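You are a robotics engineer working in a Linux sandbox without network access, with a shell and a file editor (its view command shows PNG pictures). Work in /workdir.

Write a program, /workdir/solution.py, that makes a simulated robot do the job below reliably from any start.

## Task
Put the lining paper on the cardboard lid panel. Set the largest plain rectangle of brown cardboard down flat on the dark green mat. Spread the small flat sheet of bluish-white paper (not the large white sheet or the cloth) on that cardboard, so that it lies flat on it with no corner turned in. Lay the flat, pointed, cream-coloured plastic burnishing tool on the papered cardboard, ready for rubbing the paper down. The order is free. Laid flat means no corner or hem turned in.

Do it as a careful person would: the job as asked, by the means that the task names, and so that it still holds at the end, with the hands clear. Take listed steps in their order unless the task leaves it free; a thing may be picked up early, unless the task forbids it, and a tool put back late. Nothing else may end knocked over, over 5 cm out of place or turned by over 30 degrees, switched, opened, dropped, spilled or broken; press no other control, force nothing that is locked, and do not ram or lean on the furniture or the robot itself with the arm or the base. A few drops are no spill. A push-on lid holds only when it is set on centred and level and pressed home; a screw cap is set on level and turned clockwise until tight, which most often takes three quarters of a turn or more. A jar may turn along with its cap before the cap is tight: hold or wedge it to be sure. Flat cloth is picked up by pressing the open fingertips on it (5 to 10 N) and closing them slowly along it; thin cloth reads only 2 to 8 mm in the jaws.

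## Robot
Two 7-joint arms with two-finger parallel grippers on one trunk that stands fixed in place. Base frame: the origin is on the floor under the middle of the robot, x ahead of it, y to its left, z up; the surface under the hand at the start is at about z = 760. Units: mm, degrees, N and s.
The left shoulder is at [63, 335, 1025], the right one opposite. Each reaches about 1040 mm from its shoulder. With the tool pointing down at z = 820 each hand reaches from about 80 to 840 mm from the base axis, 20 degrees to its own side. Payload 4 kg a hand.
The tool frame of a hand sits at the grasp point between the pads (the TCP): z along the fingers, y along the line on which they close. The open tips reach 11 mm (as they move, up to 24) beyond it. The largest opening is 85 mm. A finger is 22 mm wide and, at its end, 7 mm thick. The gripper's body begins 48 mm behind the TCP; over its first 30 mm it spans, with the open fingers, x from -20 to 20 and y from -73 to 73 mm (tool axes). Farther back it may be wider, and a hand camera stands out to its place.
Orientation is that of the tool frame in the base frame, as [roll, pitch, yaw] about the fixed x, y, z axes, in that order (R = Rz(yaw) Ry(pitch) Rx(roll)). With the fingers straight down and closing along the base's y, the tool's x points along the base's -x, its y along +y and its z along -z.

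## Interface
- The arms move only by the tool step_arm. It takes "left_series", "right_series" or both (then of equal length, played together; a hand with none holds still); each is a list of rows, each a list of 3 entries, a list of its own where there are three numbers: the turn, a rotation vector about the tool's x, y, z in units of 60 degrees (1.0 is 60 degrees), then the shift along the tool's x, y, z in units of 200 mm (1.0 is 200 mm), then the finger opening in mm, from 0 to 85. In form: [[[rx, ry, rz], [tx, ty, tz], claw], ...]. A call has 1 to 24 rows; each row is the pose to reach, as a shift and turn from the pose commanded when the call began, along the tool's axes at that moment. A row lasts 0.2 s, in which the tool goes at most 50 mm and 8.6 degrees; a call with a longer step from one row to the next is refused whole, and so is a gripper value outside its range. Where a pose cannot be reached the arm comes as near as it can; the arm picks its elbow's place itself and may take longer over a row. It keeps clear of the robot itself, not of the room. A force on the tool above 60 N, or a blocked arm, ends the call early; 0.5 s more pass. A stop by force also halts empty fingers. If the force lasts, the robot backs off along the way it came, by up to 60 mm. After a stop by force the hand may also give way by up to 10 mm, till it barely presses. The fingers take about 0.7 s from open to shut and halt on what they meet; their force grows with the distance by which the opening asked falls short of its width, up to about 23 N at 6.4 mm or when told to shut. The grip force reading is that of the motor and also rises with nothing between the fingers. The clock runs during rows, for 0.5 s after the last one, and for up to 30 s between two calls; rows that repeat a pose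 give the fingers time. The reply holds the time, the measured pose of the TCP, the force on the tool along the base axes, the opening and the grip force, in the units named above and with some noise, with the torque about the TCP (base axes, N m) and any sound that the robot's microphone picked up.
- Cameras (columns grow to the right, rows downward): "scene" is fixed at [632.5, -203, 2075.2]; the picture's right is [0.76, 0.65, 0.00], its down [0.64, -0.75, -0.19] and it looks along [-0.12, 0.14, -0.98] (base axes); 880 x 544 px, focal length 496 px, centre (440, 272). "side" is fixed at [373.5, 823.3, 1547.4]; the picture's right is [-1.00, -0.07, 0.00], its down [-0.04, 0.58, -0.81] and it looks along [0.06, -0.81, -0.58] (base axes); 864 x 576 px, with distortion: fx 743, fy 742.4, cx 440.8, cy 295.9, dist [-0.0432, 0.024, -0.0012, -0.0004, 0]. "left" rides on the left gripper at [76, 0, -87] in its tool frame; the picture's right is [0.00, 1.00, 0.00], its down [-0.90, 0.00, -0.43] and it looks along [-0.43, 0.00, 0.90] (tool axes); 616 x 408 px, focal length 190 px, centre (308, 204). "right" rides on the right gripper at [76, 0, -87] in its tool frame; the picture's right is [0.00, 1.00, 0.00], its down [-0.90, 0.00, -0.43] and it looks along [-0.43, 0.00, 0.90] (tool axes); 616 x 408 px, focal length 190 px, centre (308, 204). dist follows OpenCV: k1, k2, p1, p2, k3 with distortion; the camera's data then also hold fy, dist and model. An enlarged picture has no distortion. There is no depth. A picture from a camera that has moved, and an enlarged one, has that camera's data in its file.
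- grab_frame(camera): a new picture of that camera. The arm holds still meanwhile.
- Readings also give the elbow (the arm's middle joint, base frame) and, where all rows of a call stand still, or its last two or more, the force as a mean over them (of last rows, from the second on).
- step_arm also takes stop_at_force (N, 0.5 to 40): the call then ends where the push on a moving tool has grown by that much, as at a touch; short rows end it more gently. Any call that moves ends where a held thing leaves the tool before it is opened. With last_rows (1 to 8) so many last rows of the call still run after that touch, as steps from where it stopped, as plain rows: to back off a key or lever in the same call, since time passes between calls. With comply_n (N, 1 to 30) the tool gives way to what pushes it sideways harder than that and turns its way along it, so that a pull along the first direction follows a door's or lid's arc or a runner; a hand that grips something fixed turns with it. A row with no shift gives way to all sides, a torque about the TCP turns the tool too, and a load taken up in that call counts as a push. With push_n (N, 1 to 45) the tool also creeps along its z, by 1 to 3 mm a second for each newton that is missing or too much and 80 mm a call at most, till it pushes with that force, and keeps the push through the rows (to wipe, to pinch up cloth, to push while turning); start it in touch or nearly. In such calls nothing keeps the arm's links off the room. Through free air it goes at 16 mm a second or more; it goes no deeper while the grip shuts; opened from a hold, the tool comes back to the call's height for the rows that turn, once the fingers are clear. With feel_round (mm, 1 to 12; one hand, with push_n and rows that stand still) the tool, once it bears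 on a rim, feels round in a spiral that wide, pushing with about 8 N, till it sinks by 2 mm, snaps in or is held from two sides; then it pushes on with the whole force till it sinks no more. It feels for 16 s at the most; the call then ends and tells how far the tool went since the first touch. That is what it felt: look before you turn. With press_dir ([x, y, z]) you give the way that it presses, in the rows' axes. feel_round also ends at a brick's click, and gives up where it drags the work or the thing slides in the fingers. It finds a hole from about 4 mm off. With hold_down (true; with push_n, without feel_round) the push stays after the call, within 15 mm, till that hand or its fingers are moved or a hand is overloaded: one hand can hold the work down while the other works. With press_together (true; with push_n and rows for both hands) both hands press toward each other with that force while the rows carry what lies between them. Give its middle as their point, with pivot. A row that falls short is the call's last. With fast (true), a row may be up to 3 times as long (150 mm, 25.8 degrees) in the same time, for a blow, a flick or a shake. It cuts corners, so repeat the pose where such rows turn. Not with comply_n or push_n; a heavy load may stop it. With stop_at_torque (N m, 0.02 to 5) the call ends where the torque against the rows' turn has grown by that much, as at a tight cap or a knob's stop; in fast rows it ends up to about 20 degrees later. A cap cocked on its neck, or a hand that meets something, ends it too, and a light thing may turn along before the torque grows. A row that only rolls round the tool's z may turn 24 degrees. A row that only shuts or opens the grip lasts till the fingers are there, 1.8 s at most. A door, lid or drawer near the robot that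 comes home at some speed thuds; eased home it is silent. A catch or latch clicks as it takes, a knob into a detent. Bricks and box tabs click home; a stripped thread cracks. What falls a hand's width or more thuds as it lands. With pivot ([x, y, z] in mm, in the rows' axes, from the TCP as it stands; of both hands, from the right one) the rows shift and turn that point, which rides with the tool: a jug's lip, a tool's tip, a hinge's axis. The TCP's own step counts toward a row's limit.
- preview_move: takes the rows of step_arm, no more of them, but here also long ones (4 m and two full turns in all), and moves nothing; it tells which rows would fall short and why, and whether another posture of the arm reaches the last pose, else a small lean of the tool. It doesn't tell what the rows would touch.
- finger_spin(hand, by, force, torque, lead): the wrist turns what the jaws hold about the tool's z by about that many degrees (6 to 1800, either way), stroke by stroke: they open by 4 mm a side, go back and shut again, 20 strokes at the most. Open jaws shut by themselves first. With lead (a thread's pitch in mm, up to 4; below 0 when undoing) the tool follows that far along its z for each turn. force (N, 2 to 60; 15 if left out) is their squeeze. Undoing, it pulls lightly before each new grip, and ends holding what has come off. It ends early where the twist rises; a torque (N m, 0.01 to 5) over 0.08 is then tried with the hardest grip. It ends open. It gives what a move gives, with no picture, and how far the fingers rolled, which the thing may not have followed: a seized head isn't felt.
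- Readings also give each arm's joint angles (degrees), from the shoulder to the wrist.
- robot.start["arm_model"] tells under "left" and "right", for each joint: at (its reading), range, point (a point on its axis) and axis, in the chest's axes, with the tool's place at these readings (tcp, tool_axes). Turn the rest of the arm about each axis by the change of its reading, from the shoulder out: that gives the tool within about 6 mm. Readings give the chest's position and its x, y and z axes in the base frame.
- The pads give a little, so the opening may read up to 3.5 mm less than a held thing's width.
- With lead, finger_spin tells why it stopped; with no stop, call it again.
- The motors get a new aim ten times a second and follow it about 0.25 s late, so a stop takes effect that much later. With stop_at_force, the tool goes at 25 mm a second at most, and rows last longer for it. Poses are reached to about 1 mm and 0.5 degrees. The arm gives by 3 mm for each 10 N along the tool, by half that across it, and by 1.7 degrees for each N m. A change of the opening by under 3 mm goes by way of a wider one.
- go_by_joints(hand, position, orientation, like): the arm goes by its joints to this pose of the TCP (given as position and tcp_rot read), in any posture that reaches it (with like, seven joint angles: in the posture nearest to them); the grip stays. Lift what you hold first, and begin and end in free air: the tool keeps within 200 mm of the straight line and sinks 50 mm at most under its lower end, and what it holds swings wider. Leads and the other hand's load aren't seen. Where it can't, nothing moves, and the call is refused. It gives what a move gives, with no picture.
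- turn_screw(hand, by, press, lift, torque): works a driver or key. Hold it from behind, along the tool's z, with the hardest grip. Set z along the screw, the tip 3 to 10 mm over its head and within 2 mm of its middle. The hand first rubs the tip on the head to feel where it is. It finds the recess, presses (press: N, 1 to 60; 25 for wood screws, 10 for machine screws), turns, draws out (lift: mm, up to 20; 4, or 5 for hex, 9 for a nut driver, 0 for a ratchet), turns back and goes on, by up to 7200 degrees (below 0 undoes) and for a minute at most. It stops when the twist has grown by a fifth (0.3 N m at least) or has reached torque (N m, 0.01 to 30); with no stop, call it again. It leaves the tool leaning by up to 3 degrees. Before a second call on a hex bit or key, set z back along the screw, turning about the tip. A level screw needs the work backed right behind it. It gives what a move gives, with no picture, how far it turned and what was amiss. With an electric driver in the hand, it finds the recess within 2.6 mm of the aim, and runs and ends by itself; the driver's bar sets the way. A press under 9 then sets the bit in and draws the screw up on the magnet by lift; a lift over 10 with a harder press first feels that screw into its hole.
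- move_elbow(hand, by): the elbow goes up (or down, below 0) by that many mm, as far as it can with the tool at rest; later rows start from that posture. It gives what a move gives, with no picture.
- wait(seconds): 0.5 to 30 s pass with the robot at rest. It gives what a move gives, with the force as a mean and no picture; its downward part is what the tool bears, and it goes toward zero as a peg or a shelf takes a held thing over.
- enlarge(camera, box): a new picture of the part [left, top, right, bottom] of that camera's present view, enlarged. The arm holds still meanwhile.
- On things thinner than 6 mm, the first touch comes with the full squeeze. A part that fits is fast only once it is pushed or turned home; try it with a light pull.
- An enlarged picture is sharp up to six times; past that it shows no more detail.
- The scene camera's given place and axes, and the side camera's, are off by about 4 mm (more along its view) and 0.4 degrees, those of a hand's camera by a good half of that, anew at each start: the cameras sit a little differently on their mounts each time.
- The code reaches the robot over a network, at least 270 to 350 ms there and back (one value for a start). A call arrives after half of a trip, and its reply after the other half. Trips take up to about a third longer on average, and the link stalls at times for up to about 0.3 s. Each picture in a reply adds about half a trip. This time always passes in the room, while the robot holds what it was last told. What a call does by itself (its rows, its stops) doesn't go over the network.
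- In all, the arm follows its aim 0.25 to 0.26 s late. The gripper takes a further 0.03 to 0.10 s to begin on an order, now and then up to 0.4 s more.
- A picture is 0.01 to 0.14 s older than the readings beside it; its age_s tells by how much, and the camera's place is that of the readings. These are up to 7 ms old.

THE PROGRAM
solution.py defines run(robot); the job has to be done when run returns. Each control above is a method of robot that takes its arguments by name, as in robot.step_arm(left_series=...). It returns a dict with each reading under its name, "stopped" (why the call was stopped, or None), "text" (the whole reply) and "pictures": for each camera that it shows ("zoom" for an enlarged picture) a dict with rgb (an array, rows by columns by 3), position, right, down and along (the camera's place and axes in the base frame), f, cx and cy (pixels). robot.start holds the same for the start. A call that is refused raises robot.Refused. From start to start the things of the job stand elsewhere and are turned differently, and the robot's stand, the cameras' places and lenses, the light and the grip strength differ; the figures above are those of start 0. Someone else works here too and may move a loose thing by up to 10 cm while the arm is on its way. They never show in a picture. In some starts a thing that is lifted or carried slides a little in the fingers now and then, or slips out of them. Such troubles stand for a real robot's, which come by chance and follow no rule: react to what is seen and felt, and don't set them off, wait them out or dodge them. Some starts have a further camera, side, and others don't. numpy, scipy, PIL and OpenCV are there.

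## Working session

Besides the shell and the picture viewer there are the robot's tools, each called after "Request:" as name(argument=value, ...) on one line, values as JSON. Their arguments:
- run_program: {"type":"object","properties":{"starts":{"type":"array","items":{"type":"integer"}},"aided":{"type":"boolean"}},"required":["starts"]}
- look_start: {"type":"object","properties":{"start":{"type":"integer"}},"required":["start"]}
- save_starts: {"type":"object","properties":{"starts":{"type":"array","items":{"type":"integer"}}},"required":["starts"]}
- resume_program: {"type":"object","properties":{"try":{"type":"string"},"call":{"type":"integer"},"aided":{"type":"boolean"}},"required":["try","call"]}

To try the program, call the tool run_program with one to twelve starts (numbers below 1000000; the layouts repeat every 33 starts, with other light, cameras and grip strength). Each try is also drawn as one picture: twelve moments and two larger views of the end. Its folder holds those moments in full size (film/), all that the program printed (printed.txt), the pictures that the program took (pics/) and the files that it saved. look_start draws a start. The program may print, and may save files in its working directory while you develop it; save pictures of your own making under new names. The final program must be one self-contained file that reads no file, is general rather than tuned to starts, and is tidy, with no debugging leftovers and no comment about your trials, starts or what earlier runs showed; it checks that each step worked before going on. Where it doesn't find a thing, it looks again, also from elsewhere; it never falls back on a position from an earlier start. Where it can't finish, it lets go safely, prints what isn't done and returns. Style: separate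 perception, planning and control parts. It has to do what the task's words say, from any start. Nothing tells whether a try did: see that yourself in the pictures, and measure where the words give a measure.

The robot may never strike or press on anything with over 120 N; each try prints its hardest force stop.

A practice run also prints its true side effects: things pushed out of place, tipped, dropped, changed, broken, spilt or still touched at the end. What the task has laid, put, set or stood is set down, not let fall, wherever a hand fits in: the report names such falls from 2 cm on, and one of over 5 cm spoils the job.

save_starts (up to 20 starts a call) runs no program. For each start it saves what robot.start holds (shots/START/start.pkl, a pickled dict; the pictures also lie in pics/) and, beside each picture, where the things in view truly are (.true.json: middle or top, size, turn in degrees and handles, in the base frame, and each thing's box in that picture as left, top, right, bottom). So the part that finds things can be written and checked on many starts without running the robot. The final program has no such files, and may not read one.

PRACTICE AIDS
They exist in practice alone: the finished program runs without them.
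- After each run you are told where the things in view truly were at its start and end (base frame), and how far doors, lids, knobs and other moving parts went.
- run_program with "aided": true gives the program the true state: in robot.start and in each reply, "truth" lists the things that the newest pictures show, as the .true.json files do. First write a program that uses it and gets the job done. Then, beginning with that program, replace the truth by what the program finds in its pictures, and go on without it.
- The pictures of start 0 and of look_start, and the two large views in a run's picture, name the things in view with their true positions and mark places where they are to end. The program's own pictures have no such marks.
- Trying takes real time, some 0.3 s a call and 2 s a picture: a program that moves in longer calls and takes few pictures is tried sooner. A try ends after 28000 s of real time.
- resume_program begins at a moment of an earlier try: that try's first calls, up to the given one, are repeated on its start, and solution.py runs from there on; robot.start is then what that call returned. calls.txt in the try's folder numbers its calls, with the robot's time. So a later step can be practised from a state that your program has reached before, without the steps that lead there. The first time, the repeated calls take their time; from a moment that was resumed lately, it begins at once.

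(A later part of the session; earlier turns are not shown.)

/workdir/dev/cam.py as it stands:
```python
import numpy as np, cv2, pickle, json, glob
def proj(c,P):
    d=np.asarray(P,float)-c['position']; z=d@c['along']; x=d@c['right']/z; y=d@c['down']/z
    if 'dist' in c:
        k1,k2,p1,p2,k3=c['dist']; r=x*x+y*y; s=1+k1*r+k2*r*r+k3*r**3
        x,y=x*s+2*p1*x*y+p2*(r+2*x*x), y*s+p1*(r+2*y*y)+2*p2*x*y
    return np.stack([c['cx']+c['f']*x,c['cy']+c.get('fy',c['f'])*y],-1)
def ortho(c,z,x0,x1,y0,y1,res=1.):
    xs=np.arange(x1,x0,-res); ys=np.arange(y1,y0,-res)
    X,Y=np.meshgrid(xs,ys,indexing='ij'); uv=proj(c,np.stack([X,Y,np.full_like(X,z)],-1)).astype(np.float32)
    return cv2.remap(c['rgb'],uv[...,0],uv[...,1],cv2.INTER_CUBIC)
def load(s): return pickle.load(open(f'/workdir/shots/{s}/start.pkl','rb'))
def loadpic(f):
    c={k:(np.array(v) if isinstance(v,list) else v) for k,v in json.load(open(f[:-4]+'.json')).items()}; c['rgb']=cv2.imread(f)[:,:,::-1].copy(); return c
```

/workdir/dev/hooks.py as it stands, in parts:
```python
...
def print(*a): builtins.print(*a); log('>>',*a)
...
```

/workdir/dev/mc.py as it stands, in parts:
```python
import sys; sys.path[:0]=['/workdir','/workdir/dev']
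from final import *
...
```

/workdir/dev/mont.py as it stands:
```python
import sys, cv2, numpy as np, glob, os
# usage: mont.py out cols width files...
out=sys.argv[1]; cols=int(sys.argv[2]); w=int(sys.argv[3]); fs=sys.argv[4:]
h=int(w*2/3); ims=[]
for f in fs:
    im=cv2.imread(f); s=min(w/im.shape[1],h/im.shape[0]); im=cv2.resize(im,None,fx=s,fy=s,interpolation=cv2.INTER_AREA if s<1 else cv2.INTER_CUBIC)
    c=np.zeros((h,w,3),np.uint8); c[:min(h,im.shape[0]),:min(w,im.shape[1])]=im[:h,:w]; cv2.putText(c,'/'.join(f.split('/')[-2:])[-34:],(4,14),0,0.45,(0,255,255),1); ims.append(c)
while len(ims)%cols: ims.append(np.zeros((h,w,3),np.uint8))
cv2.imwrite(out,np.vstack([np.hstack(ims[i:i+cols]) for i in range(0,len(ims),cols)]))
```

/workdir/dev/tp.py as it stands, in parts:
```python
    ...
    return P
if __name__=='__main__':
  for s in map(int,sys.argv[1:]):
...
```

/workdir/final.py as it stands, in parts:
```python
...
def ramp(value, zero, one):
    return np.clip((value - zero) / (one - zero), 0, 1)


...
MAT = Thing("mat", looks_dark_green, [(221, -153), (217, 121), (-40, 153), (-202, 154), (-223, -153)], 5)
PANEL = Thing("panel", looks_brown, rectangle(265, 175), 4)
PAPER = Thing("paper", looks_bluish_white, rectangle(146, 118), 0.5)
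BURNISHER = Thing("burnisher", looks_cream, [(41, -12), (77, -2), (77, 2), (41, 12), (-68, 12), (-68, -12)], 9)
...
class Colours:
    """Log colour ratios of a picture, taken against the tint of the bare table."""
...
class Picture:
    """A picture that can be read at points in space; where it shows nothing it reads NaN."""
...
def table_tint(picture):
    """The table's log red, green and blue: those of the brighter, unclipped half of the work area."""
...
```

Request:
run_program(starts=[33,34,35,36,37,38,39,40,41,42,43,44])

```text
start 33: the program ran to its end; ended at 243 s after 113 calls; force stops 0; side effects: none; picture: runs/014_start33/film.png
truly, at the start (base frame, mm): lid panel middle [469.0, 230.0, 909.0], turned 0.0 degrees; craft mat middle [779.0, -64.0, 764.0], turned -90.0 degrees; lining paper middle [460.0, -100.0, 760.0]; lid panel top [469.0, 230.0, 911.0], turned 0.0 degrees; burnisher middle [414.0, -480.0, 764.0], turned -77.0 degrees; keepsake box lid middle [497.0, 230.0, 888.0], turned to -0.0 degrees (shut 0.0, open 110.0); foam strip middle [614.0, -13.0, 761.0], turned 84.0 degrees; keepsake box middle [501.0, 230.0, 822.0], turned -90.0 degrees; bow middle [489.0, -362.0, 765.0], turned -95.0 degrees
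truly, at the end (base frame, mm): lid panel middle [754.0, -107.0, 767.0], turned -90.0 degrees; craft mat middle [779.0, -64.0, 764.0], turned -90.0 degrees; lining paper middle [752.0, -112.0, 769.0]; lid panel top [754.0, -107.0, 768.0], turned -90.0 degrees; burnisher middle [760.0, -101.0, 773.0], turned 49.0 degrees; foam strip middle [614.0, -13.0, 761.0], turned 84.0 degrees; straightedge middle [696.0, -289.0, 761.0], turned 174.0 degrees; desk pad middle [807.0, -63.0, 768.0], turned -90.0 degrees; cardboard offcut middle [649.0, -359.0, 761.0], turned -90.0 degrees; glitter lid middle [871.0, -330.0, 829.0], turned -90.0 degrees; white paint cap middle [632.0, -429.0, 824.0], turned 130.0 degrees; lime paint cap middle [604.0, -427.0, 806.0], turned 140.0 degrees; trinket box middle [871.0, -325.0, 797.0], turned -90.0 degrees; paint bottle middle [632.0, -429.0, 793.0], turned 130.0 degrees; red lid middle [737.0, -444.0, 826.0], turned -90.0 degrees; bow middle [489.0, -362.0, 765.0], turned -95.0 degrees
truly, parts that move: keepsake box lid turns from 0 (shut) to 110 (open) degrees: -0 at the start, -0 to -0 on the way, -0 at the end; punch lever turns from 0 (shut) to 26 (open) degrees: -0 at the start, -0 to -0 on the way, -0 at the end; keepsake box drawer slides from 0 (shut) to 95 (open) mm: -0 at the start, -0 to -0 on the way, 0 at the end
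Done: the panel is on the mat, the paper on the panel and the burnisher on the paper.

start 34: the program ran to its end; ended at 229 s after 113 calls; force stops 0; side effects: none; picture: runs/014_start34/film.png
truly, at the start (base frame, mm): lid panel middle [519.0, 280.0, 909.0], turned 0.0 degrees; craft mat middle [829.0, -14.0, 764.0], turned -90.0 degrees; lining paper middle [510.0, -50.0, 760.0]; lid panel top [519.0, 280.0, 911.0], turned 0.0 degrees; burnisher middle [306.0, -232.0, 764.0], turned -68.0 degrees; keepsake box lid middle [547.0, 280.0, 888.0], turned to -0.0 degrees (shut 0.0, open 110.0); keepsake box middle [551.0, 280.0, 822.0], turned -90.0 degrees; keepsake box drawer middle [533.0, 280.0, 782.0], slid to -0.0 (shut 0.0, open 95.0)
truly, at the end (base frame, mm): lid panel middle [805.0, -59.0, 767.0], turned -90.0 degrees; craft mat middle [829.0, -14.0, 764.0], turned -90.0 degrees; lining paper middle [802.0, -65.0, 769.0]; lid panel top [805.0, -59.0, 768.0], turned -90.0 degrees; burnisher middle [804.0, -61.0, 773.0], turned 49.0 degrees; foam strip middle [664.0, 37.0, 761.0], turned 84.0 degrees; straightedge middle [746.0, -239.0, 761.0], turned 174.0 degrees; desk pad middle [857.0, -13.0, 768.0], turned -90.0 degrees; cardboard offcut middle [699.0, -309.0, 761.0], turned -90.0 degrees; glitter lid middle [921.0, -280.0, 829.0], turned -90.0 degrees; white paint cap middle [682.0, -379.0, 824.0], turned 130.0 degrees; lime paint cap middle [654.0, -377.0, 806.0], turned 140.0 degrees; trinket box middle [921.0, -275.0, 797.0], turned -90.0 degrees; paint bottle middle [682.0, -379.0, 793.0], turned 130.0 degrees; red lid middle [787.0, -394.0, 826.0], turned -90.0 degrees; paint bottle middle [654.0, -377.0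, 784.0], turned 140.0 degrees
truly, parts that move: keepsake box lid turns from 0 (shut) to 110 (open) degrees: -0 at the start, -0 to -0 on the way, -0 at the end; keepsake box drawer slides from 0 (shut) to 95 (open) mm: -0 at the start, -0 to -0 on the way, 0 at the end
Done: the panel is on the mat, the paper on the panel and the burnisher on the paper.

start 35: the program ran to its end; ended at 254 s after 125 calls; force stops 0; side effects: none; picture: runs/014_start35/film.png
truly, at the start (base frame, mm): lid panel middle [469.0, 230.0, 909.0], turned 0.0 degrees; craft mat middle [779.0, -63.0, 764.0], turned -90.0 degrees; lining paper middle [460.0, -100.0, 760.0]; lid panel top [469.0, 230.0, 911.0], turned 0.0 degrees; burnisher middle [384.0, -280.0, 764.0], turned 15.0 degrees; keepsake box lid middle [497.0, 230.0, 888.0], turned to -0.0 degrees (shut 0.0, open 110.0); keepsake box middle [501.0, 230.0, 822.0], turned -90.0 degrees; keepsake box drawer middle [483.0, 230.0, 782.0], slid to -0.0 (shut 0.0, open 95.0); foam strip middle [614.0, -13.0, 761.0], turned 84.0 degrees
truly, at the end (base frame, mm): lid panel middle [755.0, -105.0, 767.0], turned -92.0 degrees; craft mat middle [779.0, -63.0, 764.0], turned -90.0 degrees; lining paper middle [754.0, -105.0, 769.0]; lid panel top [755.0, -105.0, 768.0], turned -92.0 degrees; burnisher middle [737.0, -120.0, 773.0], turned -134.0 degrees; foam strip middle [614.0, -13.0, 761.0], turned 84.0 degrees; straightedge middle [696.0, -289.0, 761.0], turned 174.0 degrees; desk pad middle [807.0, -62.0, 768.0], turned -90.0 degrees; cardboard offcut middle [649.0, -359.0, 761.0], turned -90.0 degrees; glitter lid middle [871.0, -330.0, 829.0], turned -90.0 degrees; white paint cap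 middle [632.0, -429.0, 824.0], turned 130.0 degrees; lime paint cap middle [604.0, -427.0, 806.0], turned 140.0 degrees; trinket box middle [871.0, -324.0, 797.0], turned -90.0 degrees; paint bottle middle [632.0, -429.0, 793.0], turned 130.0 degrees; bow middle [489.0, -362.0, 765.0], turned -95.0 degrees; red lid middle [737.0, -444.0, 826.0], turned -90.0 degrees
truly, parts that move: keepsake box lid turns from 0 (shut) to 110 (open) degrees: -0 at the start, -0 to -0 on the way, -0 at the end; keepsake box drawer slides from 0 (shut) to 95 (open) mm: -0 at the start, -0 to -0 on the way, 0 at the end; punch lever turns from 0 (shut) to 26 (open) degrees: -0 at the start, -0 to -0 on the way, -0 at the end
Trouble: the paper is not seen where it should be.
Done: the panel is on the mat, the paper on the panel and the burnisher on the paper.

start 36: the program ran to its end; ended at 243 s after 114 calls; force stops 0; side effects: none; picture: runs/014_start36/film.png
truly, at the start (base frame, mm): lid panel middle [519.0, 280.0, 909.0], turned 0.0 degrees; craft mat middle [829.0, -14.0, 764.0], turned -90.0 degrees; lining paper middle [510.0, -50.0, 760.0]; lid panel top [519.0, 280.0, 911.0], turned 0.0 degrees; burnisher middle [381.0, -340.0, 764.0], turned -33.0 degrees; keepsake box lid middle [547.0, 280.0, 888.0], turned to -0.0 degrees (shut 0.0, open 110.0)
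truly, at the end (base frame, mm): lid panel middle [804.0, -67.0, 767.0], turned -95.0 degrees; craft mat middle [829.0, -14.0, 764.0], turned -90.0 degrees; lining paper middle [802.0, -70.0, 769.0]; lid panel top [804.0, -67.0, 768.0], turned -95.0 degrees; burnisher middle [788.0, -86.0, 773.0], turned -134.0 degrees; straightedge middle [746.0, -239.0, 761.0], turned 174.0 degrees; foam strip middle [664.0, 37.0, 761.0], turned 84.0 degrees; desk pad middle [857.0, -13.0, 768.0], turned -90.0 degrees; cardboard offcut middle [699.0, -309.0, 761.0], turned -90.0 degrees; glitter lid middle [921.0, -280.0, 829.0], turned -90.0 degrees; white paint cap middle [682.0, -379.0, 824.0], turned 130.0 degrees; lime paint cap middle [654.0, -377.0, 806.0], turned 140.0 degrees; trinket box middle [921.0, -275.0, 797.0], turned -90.0 degrees; paint bottle middle [682.0, -379.0, 793.0], turned 130.0 degrees; red lid middle [787.0, -394.0, 826.0], turned -90.0 degrees; paint bottle middle [654.0, -377.0, 784.0], turned 140.0 degrees
truly, parts that move: keepsake box lid turns from 0 (shut) to 110 (open) degrees: -0 at the start, -0 to -0 on the way, -0 at the end; keepsake box drawer slides from 0 (shut) to 95 (open) mm: -0 at the start, -0 to -0 on the way, 0 at the end
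Done: the panel is on the mat, the paper on the panel and the burnisher on the paper.

start 37: the program ran to its end; ended at 247 s after 114 calls; force stops 0; side effects: none; picture: runs/014_start37/film.png
truly, at the start (base frame, mm): lid panel middle [519.0, 230.0, 909.0], turned 0.0 degrees; craft mat middle [829.0, -64.0, 764.0], turned -90.0 degrees; lining paper middle [510.0, -100.0, 760.0]; lid panel top [519.0, 230.0, 911.0], turned 0.0 degrees; burnisher middle [416.0, -385.0, 764.0], turned -146.0 degrees; keepsake box lid middle [547.0, 230.0, 888.0], turned to -0.0 degrees (shut 0.0, open 110.0); keepsake box middle [551.0, 230.0, 822.0], turned -90.0 degrees; keepsake box drawer middle [533.0, 230.0, 782.0], slid to -0.0 (shut 0.0, open 95.0)
truly, at the end (base frame, mm): lid panel middle [808.0, -106.0, 767.0], turned -90.0 degrees; craft mat middle [829.0, -64.0, 764.0], turned -90.0 degrees; lining paper middle [809.0, -108.0, 769.0]; lid panel top [808.0, -106.0, 768.0], turned -90.0 degrees; burnisher middle [812.0, -102.0, 773.0], turned 47.0 degrees; foam strip middle [664.0, -13.0, 761.0], turned 84.0 degrees; straightedge middle [746.0, -289.0, 761.0], turned 174.0 degrees; desk pad middle [857.0, -63.0, 768.0], turned -90.0 degrees; cardboard offcut middle [699.0, -359.0, 761.0], turned -90.0 degrees; glitter lid middle [921.0, -330.0, 829.0], turned -90.0 degrees; white paint cap middle [682.0, -429.0, 824.0], turned 130.0 degrees; trinket box middle [921.0, -325.0, 797.0], turned -90.0 degrees; lime paint cap middle [654.0, -427.0, 806.0], turned 140.0 degrees; paint bottle middle [682.0, -429.0, 793.0], turned 130.0 degrees; red lid middle [787.0, -444.0, 826.0], turned -90.0 degrees; bow middle [539.0, -362.0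, 765.0], turned -95.0 degrees
truly, parts that move: keepsake box lid turns from 0 (shut) to 110 (open) degrees: -0 at the start, -0 to -0 on the way, -0 at the end; keepsake box drawer slides from 0 (shut) to 95 (open) mm: -0 at the start, -0 to -0 on the way, 0 at the end; punch lever turns from 0 (shut) to 26 (open) degrees: -0 at the start, -0 to -0 on the way, -0 at the end
Done: the panel is on the mat, the paper on the panel and the burnisher on the paper.

start 38: the program ran to its end; ended at 247 s after 114 calls; force stops 0; side effects: none; picture: runs/014_start38/film.png
truly, at the start (base frame, mm): lid panel middle [519.0, 230.0, 909.0], turned 0.0 degrees; craft mat middle [829.0, -64.0, 764.0], turned -90.0 degrees; lining paper middle [510.0, -100.0, 760.0]; lid panel top [519.0, 230.0, 911.0], turned 0.0 degrees; burnisher middle [326.0, -267.0, 764.0], turned -142.0 degrees; keepsake box lid middle [547.0, 230.0, 888.0], turned to -0.0 degrees (shut 0.0, open 110.0); keepsake box middle [551.0, 230.0, 822.0], turned -90.0 degrees; keepsake box drawer middle [533.0, 230.0, 782.0], slid to -0.0 (shut 0.0, open 95.0)
truly, at the end (base frame, mm): lid panel middle [806.0, -106.0, 767.0], turned -91.0 degrees; craft mat middle [829.0, -64.0, 764.0], turned -90.0 degrees; lining paper middle [800.0, -105.0, 769.0]; lid panel top [806.0, -106.0, 768.0], turned -91.0 degrees; burnisher middle [800.0, -99.0, 773.0], turned 48.0 degrees; foam strip middle [664.0, -13.0, 761.0], turned 84.0 degrees; straightedge middle [746.0, -289.0, 761.0], turned 174.0 degrees; desk pad middle [857.0, -63.0, 768.0], turned -90.0 degrees; cardboard offcut middle [699.0, -359.0, 761.0], turned -90.0 degrees; glitter lid middle [921.0, -330.0, 829.0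], turned -90.0 degrees; white paint cap middle [682.0, -429.0, 824.0], turned 130.0 degrees; lime paint cap middle [654.0, -427.0, 806.0], turned 140.0 degrees; trinket box middle [921.0, -325.0, 797.0], turned -90.0 degrees; paint bottle middle [682.0, -429.0, 793.0], turned 130.0 degrees; bow middle [539.0, -362.0, 765.0], turned -95.0 degrees; paint bottle middle [654.0, -427.0, 784.0], turned 140.0 degrees
truly, parts that move: keepsake box lid turns from 0 (shut) to 110 (open) degrees: -0 at the start, -0 to -0 on the way, -0 at the end; keepsake box drawer slides from 0 (shut) to 95 (open) mm: -0 at the start, -0 to -0 on the way, 0 at the end; punch lever turns from 0 (shut) to 26 (open) degrees: -0 at the start, -0 to -0 on the way, -0 at the end
Done: the panel is on the mat, the paper on the panel and the burnisher on the paper.

start 39: the program ran to its end; ended at 243 s after 122 calls; force stops 0; side effects: none; picture: runs/014_start39/film.png
truly, at the start (base frame, mm): lid panel middle [469.0, 280.0, 909.0], turned 0.0 degrees; craft mat middle [779.0, -14.0, 764.0], turned -90.0 degrees; lining paper middle [460.0, -50.0, 760.0]; lid panel top [469.0, 280.0, 911.0], turned 0.0 degrees; burnisher middle [361.0, -246.0, 764.0], turned -58.0 degrees; keepsake box lid middle [497.0, 280.0, 888.0], turned to -0.0 degrees (shut 0.0, open 110.0); keepsake box middle [501.0, 280.0, 822.0], turned -90.0 degrees
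truly, at the end (base frame, mm): lid panel middle [759.0, -54.0, 767.0], turned -90.0 degrees; craft mat middle [779.0, -14.0, 764.0], turned -90.0 degrees; lining paper middle [758.0, -58.0, 769.0]; lid panel top [759.0, -54.0, 768.0], turned -90.0 degrees; burnisher middle [765.0, -51.0, 773.0], turned 49.0 degrees; foam strip middle [614.0, 37.0, 761.0], turned 84.0 degrees; straightedge middle [696.0, -239.0, 761.0], turned 174.0 degrees; desk pad middle [807.0, -13.0, 768.0], turned -90.0 degrees; cardboard offcut middle [649.0, -309.0, 761.0], turned -90.0 degrees; glitter lid middle [871.0, -280.0, 829.0], turned -90.0 degrees; white paint cap middle [632.0, -379.0, 824.0], turned 130.0 degrees; trinket box middle [871.0, -275.0, 797.0], turned -90.0 degrees; lime paint cap middle [604.0, -377.0, 806.0], turned 140.0 degrees; paint bottle middle [632.0, -379.0, 793.0], turned 130.0 degrees; red lid middle [737.0, -394.0, 826.0], turned -90.0 degrees; keepsake box lid middle [497.0, 280.0, 888.0], turned to -0.0 degrees (shut 0.0, open 110.0)
truly, parts that move: keepsake box lid turns from 0 (shut) to 110 (open) degrees: -0 at the start, -0 to -0 on the way, -0 at the end; keepsake box drawer slides from 0 (shut) to 95 (open) mm: -0 at the start, -0 to -0 on the way, 0 at the end
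Trouble: the paper is not seen where it should be.
Done: the panel is on the mat, the paper on the panel and the burnisher on the paper.

start 40: the program ran to its end; ended at 379 s after 240 calls; force stops 0; side effects: none; picture: runs/014_start40/film.png
truly, at the start (base frame, mm): lid panel middle [469.0, 280.0, 909.0], turned 0.0 degrees; craft mat middle [779.0, -14.0, 764.0], turned -90.0 degrees; lining paper middle [460.0, -50.0, 760.0]; lid panel top [469.0, 280.0, 911.0], turned 0.0 degrees; burnisher middle [409.0, -198.0, 764.0], turned -76.0 degrees; keepsake box lid middle [497.0, 280.0, 888.0], turned to -0.0 degrees (shut 0.0, open 110.0)
truly, at the end (base frame, mm): lid panel middle [764.0, -60.0, 767.0], turned -90.0 degrees; craft mat middle [779.0, -14.0, 764.0], turned -90.0 degrees; lining paper middle [763.0, -58.0, 769.0]; lid panel top [764.0, -60.0, 768.0], turned -90.0 degrees; burnisher middle [768.0, -59.0, 773.0], turned 49.0 degrees; glue bottle cap middle [300.0, -500.0, 915.0], turned -90.0 degrees; alcohol bottle cap middle [510.0, -490.0, 863.0], turned -100.0 degrees; glue bottle middle [300.0, -500.0, 834.0], turned -90.0 degrees; alcohol bottle middle [510.0, -490.0, 814.0], turned -100.0 degrees; lime paint cap middle [604.0, -377.0, 806.0], turned 140.0 degrees; white paint cap middle [632.0, -379.0, 824.0], turned 130.0 degrees; bow middle [489.0, -312.0, 765.0], turned -95.0 degrees; pen middle [559.0, -414.0, 763.0], turned 164.0 degrees; paint bottle middle [604.0, -377.0, 784.0], turned 140.0 degrees; keepsake box lid middle [497.0, 280.0, 888.0], turned to -0.0 degrees (shut 0.0, open 110.0); paint bottle middle [632.0, -379.0, 793.0], turned 130.0 degrees
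truly, parts that move: keepsake box lid turns from 0 (shut) to 110 (open) degrees: -0 at the start, -0 to -0 on the way, -0 at the end; keepsake box drawer slides from 0 (shut) to 95 (open) mm: -0 at the start, -0 to -0 on the way, -0 at the end
Trouble: the paper is not seen where it should be.
Trouble: the paper is not seen where it should be.
Trouble: the paper is not seen where it should be.
Trouble: the paper is not seen where it should be.
Trouble: the paper is not seen where it should be.
Done: the panel is on the mat, the paper on the panel and the burnisher on the paper.

start 41: the program ran to its end; ended at 241 s after 113 calls; force stops 0; side effects: none; picture: runs/014_start41/film.png
truly, at the start (base frame, mm): lid panel middle [469.0, 180.0, 909.0], turned 0.0 degrees; craft mat middle [779.0, -114.0, 764.0], turned -90.0 degrees; lining paper middle [460.0, -150.0, 760.0]; lid panel top [469.0, 180.0, 911.0], turned 0.0 degrees; burnisher middle [292.0, -212.0, 764.0], turned 150.0 degrees; keepsake box lid middle [497.0, 180.0, 888.0], turned to -0.0 degrees (shut 0.0, open 110.0); keepsake box middle [501.0, 180.0, 822.0], turned -90.0 degrees; keepsake box drawer middle [483.0, 180.0, 782.0], slid to -0.0 (shut 0.0, open 95.0)
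truly, at the end (base frame, mm): lid panel middle [756.0, -161.0, 767.0], turned -91.0 degrees; craft mat middle [779.0, -114.0, 764.0], turned -90.0 degrees; lining paper middle [756.0, -167.0, 769.0]; lid panel top [756.0, -161.0, 768.0], turned -91.0 degrees; burnisher middle [761.0, -160.0, 773.0], turned 48.0 degrees; foam strip middle [614.0, -63.0, 761.0], turned 84.0 degrees; straightedge middle [696.0, -339.0, 761.0], turned 174.0 degrees; desk pad middle [807.0, -113.0, 768.0], turned -90.0 degrees; cardboard offcut middle [649.0, -409.0, 761.0], turned -90.0 degrees; glitter lid middle [871.0, -380.0, 829.0], turned -90.0 degrees; white paint cap middle [632.0, -479.0, 824.0], turned 130.0 degrees; lime paint cap middle [604.0, -477.0, 806.0], turned 140.0 degrees; trinket box middle [871.0, -375.0, 797.0], turned -90.0 degrees; paint bottle middle [632.0, -479.0, 793.0], turned 130.0 degrees; red lid middle [737.0, -494.0, 826.0], turned -90.0 degrees; bow middle [489.0, -412.0, 765.0], turned -95.0 degrees
truly, parts that move: keepsake box lid turns from 0 (shut) to 110 (open) degrees: -0 at the start, -0 to -0 on the way, -0 at the end; keepsake box drawer slides from 0 (shut) to 95 (open) mm: -0 at the start, -0 to -0 on the way, 0 at the end; punch lever turns from 0 (shut) to 26 (open) degrees: -0 at the start, -0 to -0 on the way, -0 at the end
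Done: the panel is on the mat, the paper on the panel and the burnisher on the paper.

start 42: the program ran to its end; ended at 239 s after 114 calls; force stops 0; side effects: none; picture: runs/014_start42/film.png
truly, at the start (base frame, mm): lid panel middle [469.0, 180.0, 909.0], turned 0.0 degrees; craft mat middle [779.0, -114.0, 764.0], turned -90.0 degrees; lining paper middle [460.0, -150.0, 760.0]; lid panel top [469.0, 180.0, 911.0], turned 0.0 degrees; burnisher middle [341.0, -305.0, 764.0], turned -162.0 degrees; keepsake box lid middle [497.0, 180.0, 888.0], turned to -0.0 degrees (shut 0.0, open 110.0); keepsake box middle [501.0, 180.0, 822.0], turned -90.0 degrees; keepsake box drawer middle [483.0, 180.0, 782.0], slid to -0.0 (shut 0.0, open 95.0)
truly, at the end (base frame, mm): lid panel middle [753.0, -156.0, 767.0], turned -90.0 degrees; craft mat middle [779.0, -114.0, 764.0], turned -90.0 degrees; lining paper middle [747.0, -159.0, 769.0]; lid panel top [753.0, -156.0, 768.0], turned -90.0 degrees; burnisher middle [751.0, -152.0, 773.0], turned 48.0 degrees; foam strip middle [614.0, -63.0, 761.0], turned 84.0 degrees; straightedge middle [696.0, -339.0, 761.0], turned 174.0 degrees; desk pad middle [807.0, -113.0, 768.0], turned -90.0 degrees; cardboard offcut middle [649.0, -409.0, 761.0], turned -90.0 degrees; white paint cap middle [632.0, -479.0, 824.0], turned 130.0 degrees; glitter lid middle [871.0, -380.0, 829.0], turned -90.0 degrees; lime paint cap middle [604.0, -477.0, 806.0], turned 140.0 degrees; bow middle [489.0, -412.0, 765.0], turned -95.0 degrees; paint bottle middle [632.0, -479.0, 793.0], turned 130.0 degrees; trinket box middle [871.0, -375.0, 797.0], turned -90.0 degrees; paint bottle middle [604.0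, -477.0, 784.0], turned 140.0 degrees
truly, parts that move: keepsake box lid turns from 0 (shut) to 110 (open) degrees: -0 at the start, -0 to -0 on the way, -0 at the end; keepsake box drawer slides from 0 (shut) to 95 (open) mm: -0 at the start, -0 to -0 on the way, -0 at the end; punch lever turns from 0 (shut) to 26 (open) degrees: -0 at the start, -0 to -0 on the way, -0 at the end
Done: the panel is on the mat, the paper on the panel and the burnisher on the paper.

start 43: the program ran to its end; ended at 236 s after 112 calls; force stops 0; side effects: none; picture: runs/014_start43/film.png
truly, at the start (base frame, mm): lid panel middle [469.0, 130.0, 909.0], turned 0.0 degrees; craft mat middle [779.0, -164.0, 764.0], turned -90.0 degrees; lining paper middle [460.0, -200.0, 760.0]; lid panel top [469.0, 130.0, 911.0], turned 0.0 degrees; burnisher middle [309.0, -258.0, 764.0], turned 120.0 degrees; keepsake box lid middle [497.0, 130.0, 888.0], turned to -0.0 degrees (shut 0.0, open 110.0); keepsake box middle [501.0, 130.0, 822.0], turned -90.0 degrees; keepsake box drawer middle [483.0, 130.0, 782.0], slid to -0.0 (shut 0.0, open 95.0); foam strip middle [614.0, -113.0, 761.0], turned 84.0 degrees
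truly, at the end (base frame, mm): lid panel middle [756.0, -206.0, 767.0], turned -91.0 degrees; craft mat middle [779.0, -164.0, 764.0], turned -90.0 degrees; lining paper middle [752.0, -208.0, 769.0]; lid panel top [756.0, -206.0, 768.0], turned -91.0 degrees; burnisher middle [758.0, -201.0, 773.0], turned 49.0 degrees; foam strip middle [614.0, -113.0, 761.0], turned 84.0 degrees; straightedge middle [696.0, -389.0, 761.0], turned 174.0 degrees; desk pad middle [807.0, -163.0, 768.0], turned -90.0 degrees; cardboard offcut middle [649.0, -459.0, 761.0], turned -90.0 degrees; glitter lid middle [871.0, -430.0, 829.0], turned -90.0 degrees; white paint cap middle [632.0, -529.0, 824.0], turned 130.0 degrees; lime paint cap middle [604.0, -527.0, 806.0], turned 140.0 degrees; trinket box middle [871.0, -425.0, 797.0], turned -90.0 degrees; paint bottle middle [632.0, -529.0, 793.0], turned 130.0 degrees; bow middle [489.0, -462.0, 765.0], turned -95.0 degrees; paint bottle middle [604.0, -527.0, 784.0], turned 140.0 degrees
truly, parts that move: keepsake box lid turns from 0 (shut) to 110 (open) degrees: -0 at the start, -0 to -0 on the way, -0 at the end; keepsake box drawer slides from 0 (shut) to 95 (open) mm: -0 at the start, -0 to -0 on the way, 0 at the end; punch lever turns from 0 (shut) to 26 (open) degrees: -0 at the start, -0 to -0 on the way, -0 at the end
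Done: the panel is on the mat, the paper on the panel and the burnisher on the paper.

start 44: the program ran to its end; ended at 229 s after 113 calls; force stops 0; side effects: none; picture: runs/014_start44/film.png
truly, at the start (base frame, mm): lid panel middle [469.0, 280.0, 909.0], turned 0.0 degrees; craft mat middle [779.0, -13.0, 764.0], turned -90.0 degrees; lining paper middle [460.0, -50.0, 760.0]; lid panel top [469.0, 280.0, 911.0], turned 0.0 degrees; burnisher middle [383.0, -192.0, 764.0], turned -83.0 degrees; keepsake box lid middle [497.0, 280.0, 888.0], turned to -0.0 degrees (shut 0.0, open 110.0); foam strip middle [614.0, 37.0, 761.0], turned 84.0 degrees; keepsake box middle [501.0, 280.0, 822.0], turned -90.0 degrees
truly, at the end (base frame, mm): lid panel middle [759.0, -51.0, 767.0], turned -90.0 degrees; craft mat middle [779.0, -13.0, 764.0], turned -90.0 degrees; lining paper middle [758.0, -49.0, 769.0]; lid panel top [759.0, -51.0, 768.0], turned -90.0 degrees; burnisher middle [761.0, -44.0, 773.0], turned 48.0 degrees; foam strip middle [614.0, 37.0, 761.0], turned 84.0 degrees; straightedge middle [696.0, -239.0, 761.0], turned 174.0 degrees; desk pad middle [807.0, -12.0, 768.0], turned -90.0 degrees; cardboard offcut middle [649.0, -309.0, 761.0], turned -90.0 degrees; glitter lid middle [871.0, -280.0, 829.0], turned -90.0 degrees; white paint cap middle [632.0, -379.0, 824.0], turned 130.0 degrees; trinket box middle [871.0, -274.0, 797.0], turned -90.0 degrees; lime paint cap middle [604.0, -377.0, 806.0], turned 140.0 degrees; keepsake box lid middle [497.0, 280.0, 888.0], turned to -0.0 degrees (shut 0.0, open 110.0); paint bottle middle [632.0, -379.0, 793.0], turned 130.0 degrees; red lid middle [737.0, -394.0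, 826.0], turned -90.0 degrees
truly, parts that move: keepsake box lid turns from 0 (shut) to 110 (open) degrees: -0 at the start, -0 to -0 on the way, -0 at the end; keepsake box drawer slides from 0 (shut) to 95 (open) mm: -0 at the start, -0 to -0 on the way, 0 at the end
Done: the panel is on the mat, the paper on the panel and the burnisher on the paper.
```

```bash
cd /workdir; for s in 35 39 40; do echo == $s; grep -B1 ">> Trouble" runs/014_start$s/log.txt | grep SEE | tr -s ' ' | cut -c1-120; done; echo; for s in $(seq 33 44); do echo -n "$s: "; grep "SEE paper" runs/014_start$s/log.txt | sed -E 's/.*sup=(\[[^]]*\]).*/\1/' | tr '\n' ' '; echo; done
f=""; for s in $(seq 33 44); do f="$f $(ls runs/014_start$s/pics/*zoom.png | tail -2 | head -1)"; done; python3 dev/mont.py /tmp/m.png 4 400 $f
```

```text
== 35
 88 SEE paper ['right'] sup=[] None 
== 39
 112 SEE paper ['right'] sup=[] None 
== 40
 54 SEE paper ['right'] sup=[0.47] None 
 68 SEE paper ['right'] sup=[0.45] None 
 114 SEE paper ['right'] sup=[0.42] None 
 182 SEE paper ['right'] sup=[] None 
 215 SEE paper ['right'] sup=[] None 

33: [1.0] [1.0] [0.74] [1.0] [1.0] 
34: [1.0] [1.0] [0.72] [1.0] [1.0] 
35: [0.72] [0.99] [0.88] [] [] [] [1.0] [0.95] 
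36: [1.0] [1.0] [0.75] [1.0] [0.97] 
37: [1.0] [1.0] [0.75] [1.0] [1.0] 
38: [1.0] [1.0] [0.73] [1.0] [1.0] 
39: [1.0] [1.0] [0.75] [1.0] [] [1.0] 
40: [0.36] [0.62] [0.36] [] [] [0.5] [] [0.82] [0.47] [0.44] [0.99] [0.45] [0.83] [0.98] [0.42] [0.43] [0.45] [] [] [] [0.42] [] [1.0] [0.98] [0.72] [] [0.99] [] [] [0.0] [] [] [0.0] [] [] [] [] [] [1.0] 
41: [1.0] [1.0] [0.75] [1.0] [1.0] 
42: [1.0] [1.0] [0.75] [1.0] [1.0] 
43: [1.0] [1.0] [0.74] [1.0] [1.0] 
44: [1.0] [1.0] [0.75] [1.0] [1.0] 
```

View /tmp/m.png

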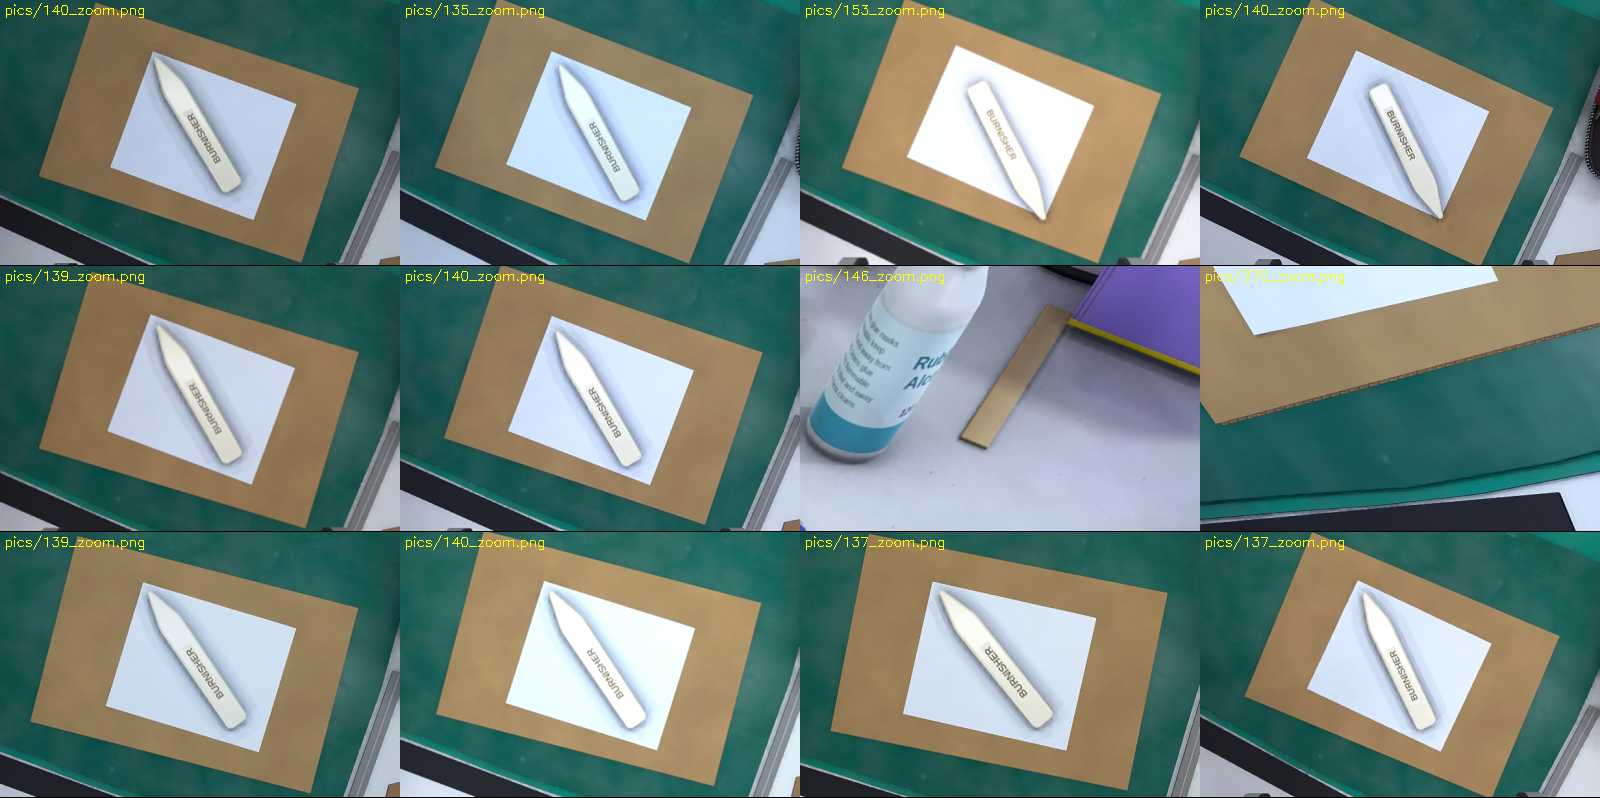

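```bash
cd /workdir && cat > dev/pic.py <<'E'
"""pic(run, n): file of the picture taken by hook-counted call n"""
import re,glob,os
def pic(run,n):
    L=[l for l in open(run+'/calls.txt')]
    return L
E
sed -n 1,14p runs/014_start35/calls.txt | cut -c1-150; sed -n 86,90p runs/014_start35/calls.txt | cut -c1-150; ls runs/014_start35/pics | grep png | sed -n 1,400p | tr '\n' ' ' | cut -c1-1500
```

```text
1 0.5 s grab_frame
2 1.0 s grab_frame
3 1.6 s grab_frame
4 2.9 s enlarge
5 3.6 s enlarge
6 4.3 s enlarge
7 6.1 s enlarge
8 7.1 s enlarge
9 9.4 s enlarge
10 15.5 s step_arm
11 21.4 s step_arm
12 21.7 s enlarge
13 24.8 s step_arm
14 27.5 s go_by_joints
86 194.8 s step_arm
87 195.2 s enlarge
88 195.8 s enlarge
89 197.1 s step_arm
90 197.5 s grab_frame
000_left.png 000_right.png 000_scene.png 000_side.png 001_right.png 002_left.png 003_scene.png 004_zoom.png 005_zoom.png 006_zoom.png 007_zoom.png 008_zoom.png 010_zoom.png 015_zoom.png 024_zoom.png 026_zoom.png 027_zoom.png 030_zoom.png 054_zoom.png 055_zoom.png 059_zoom.png 060_right.png 061_left.png 062_scene.png 063_right.png 064_left.png 065_scene.png 066_zoom.png 078_zoom.png 079_zoom.png 098_zoom.png 112_zoom.png 113_zoom.png 115_right.png 116_left.png 117_scene.png 118_zoom.png 119_zoom.png 120_zoom.png 121_zoom.png 122_zoom.png 123_zoom.png 124_zoom.png 126_zoom.png 128_right.png 129_left.png 130_scene.png 133_zoom.png 135_zoom.png 152_zoom.png 153_zoom.png 154_zoom.png 
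```

```bash
cd /workdir && cat > dev/pic.py <<'E'
import glob,sys
def pic(run,n):
    """the picture file of call n"""
    calls=[l.split() for l in open(run+'/calls.txt')]
    k=[int(c[0]) for c in calls if c[3] in('enlarge','grab_frame')].index(n)
    return [f for f in sorted(glob.glob(run+'/pics/*.png')) if '/000_' not in f][k]
if __name__=='__main__':
    for a in sys.argv[1:]:
        r,n=a.split(':'); r=glob.glob(f'/workdir/runs/{r.replace("_","_start")}')[0]
        for m in n.split(','): print(pic(r,int(m)))
E
cat > dev/maps.py <<'E'
import sys; sys.path[:0]=['/workdir','/workdir/dev']
from final import *
from cam import loadpic
from pic import pic
def tint(run,name):
    d=loadpic(f'{run}/pics/000_{name}.png'); return table_tint(Picture(name,d,(0,0,0),[]))
if __name__=='__main__':
    out=[]
    for a in sys.argv[1:]:
        run,n,cam,th=a.split(':'); run='/workdir/runs/'+run.replace('_','_start'); d=loadpic(pic(run,int(n))); t=tint(run,cam); c=Colours(d['rgb'],t)
        looks={'m':MAT,'p':PANEL,'w':PAPER,'b':BURNISHER}[th].looks
        g=lambda x,lo,hi: np.repeat((ramp(x,lo,hi)*255).astype(np.uint8)[...,None],3,2)
        ims=[d['rgb'][:,:,::-1],g(looks(c),0,1),g(c.blue,-.2,.3) if th in'wb' else g(c.blue,-1.2,1.8),g(c.green,-.2,.2) if th in 'wb' else g(c.green,0,1)]
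        out.append(np.hstack([cv2.resize(i,(360,240),interpolation=cv2.INTER_AREA) for i in ims])); h,w=d['rgb'].shape[:2]; print(a,np.round(t,3),np.percentile(d['rgb'].reshape(-1,3),90,axis=0))
    cv2.imwrite('/tmp/m.png',np.vstack(out))
E
python3 dev/maps.py 014_35:88:right:w 014_39:112:right:w 014_40:54:right:w 014_40:114:right:w 014_40:182:right:w
```

```text
014_35:88:right:w [-0.028 -0.021  0.028] [238. 241. 244.]
014_39:112:right:w [-0.033 -0.026  0.033] [221. 228. 240.]
014_40:54:right:w [-0.102 -0.022  0.102] [192. 208. 235.]
014_40:114:right:w [-0.102 -0.022  0.102] [185. 201. 228.]
014_40:182:right:w [-0.102 -0.022  0.102] [212. 232. 248.]
```

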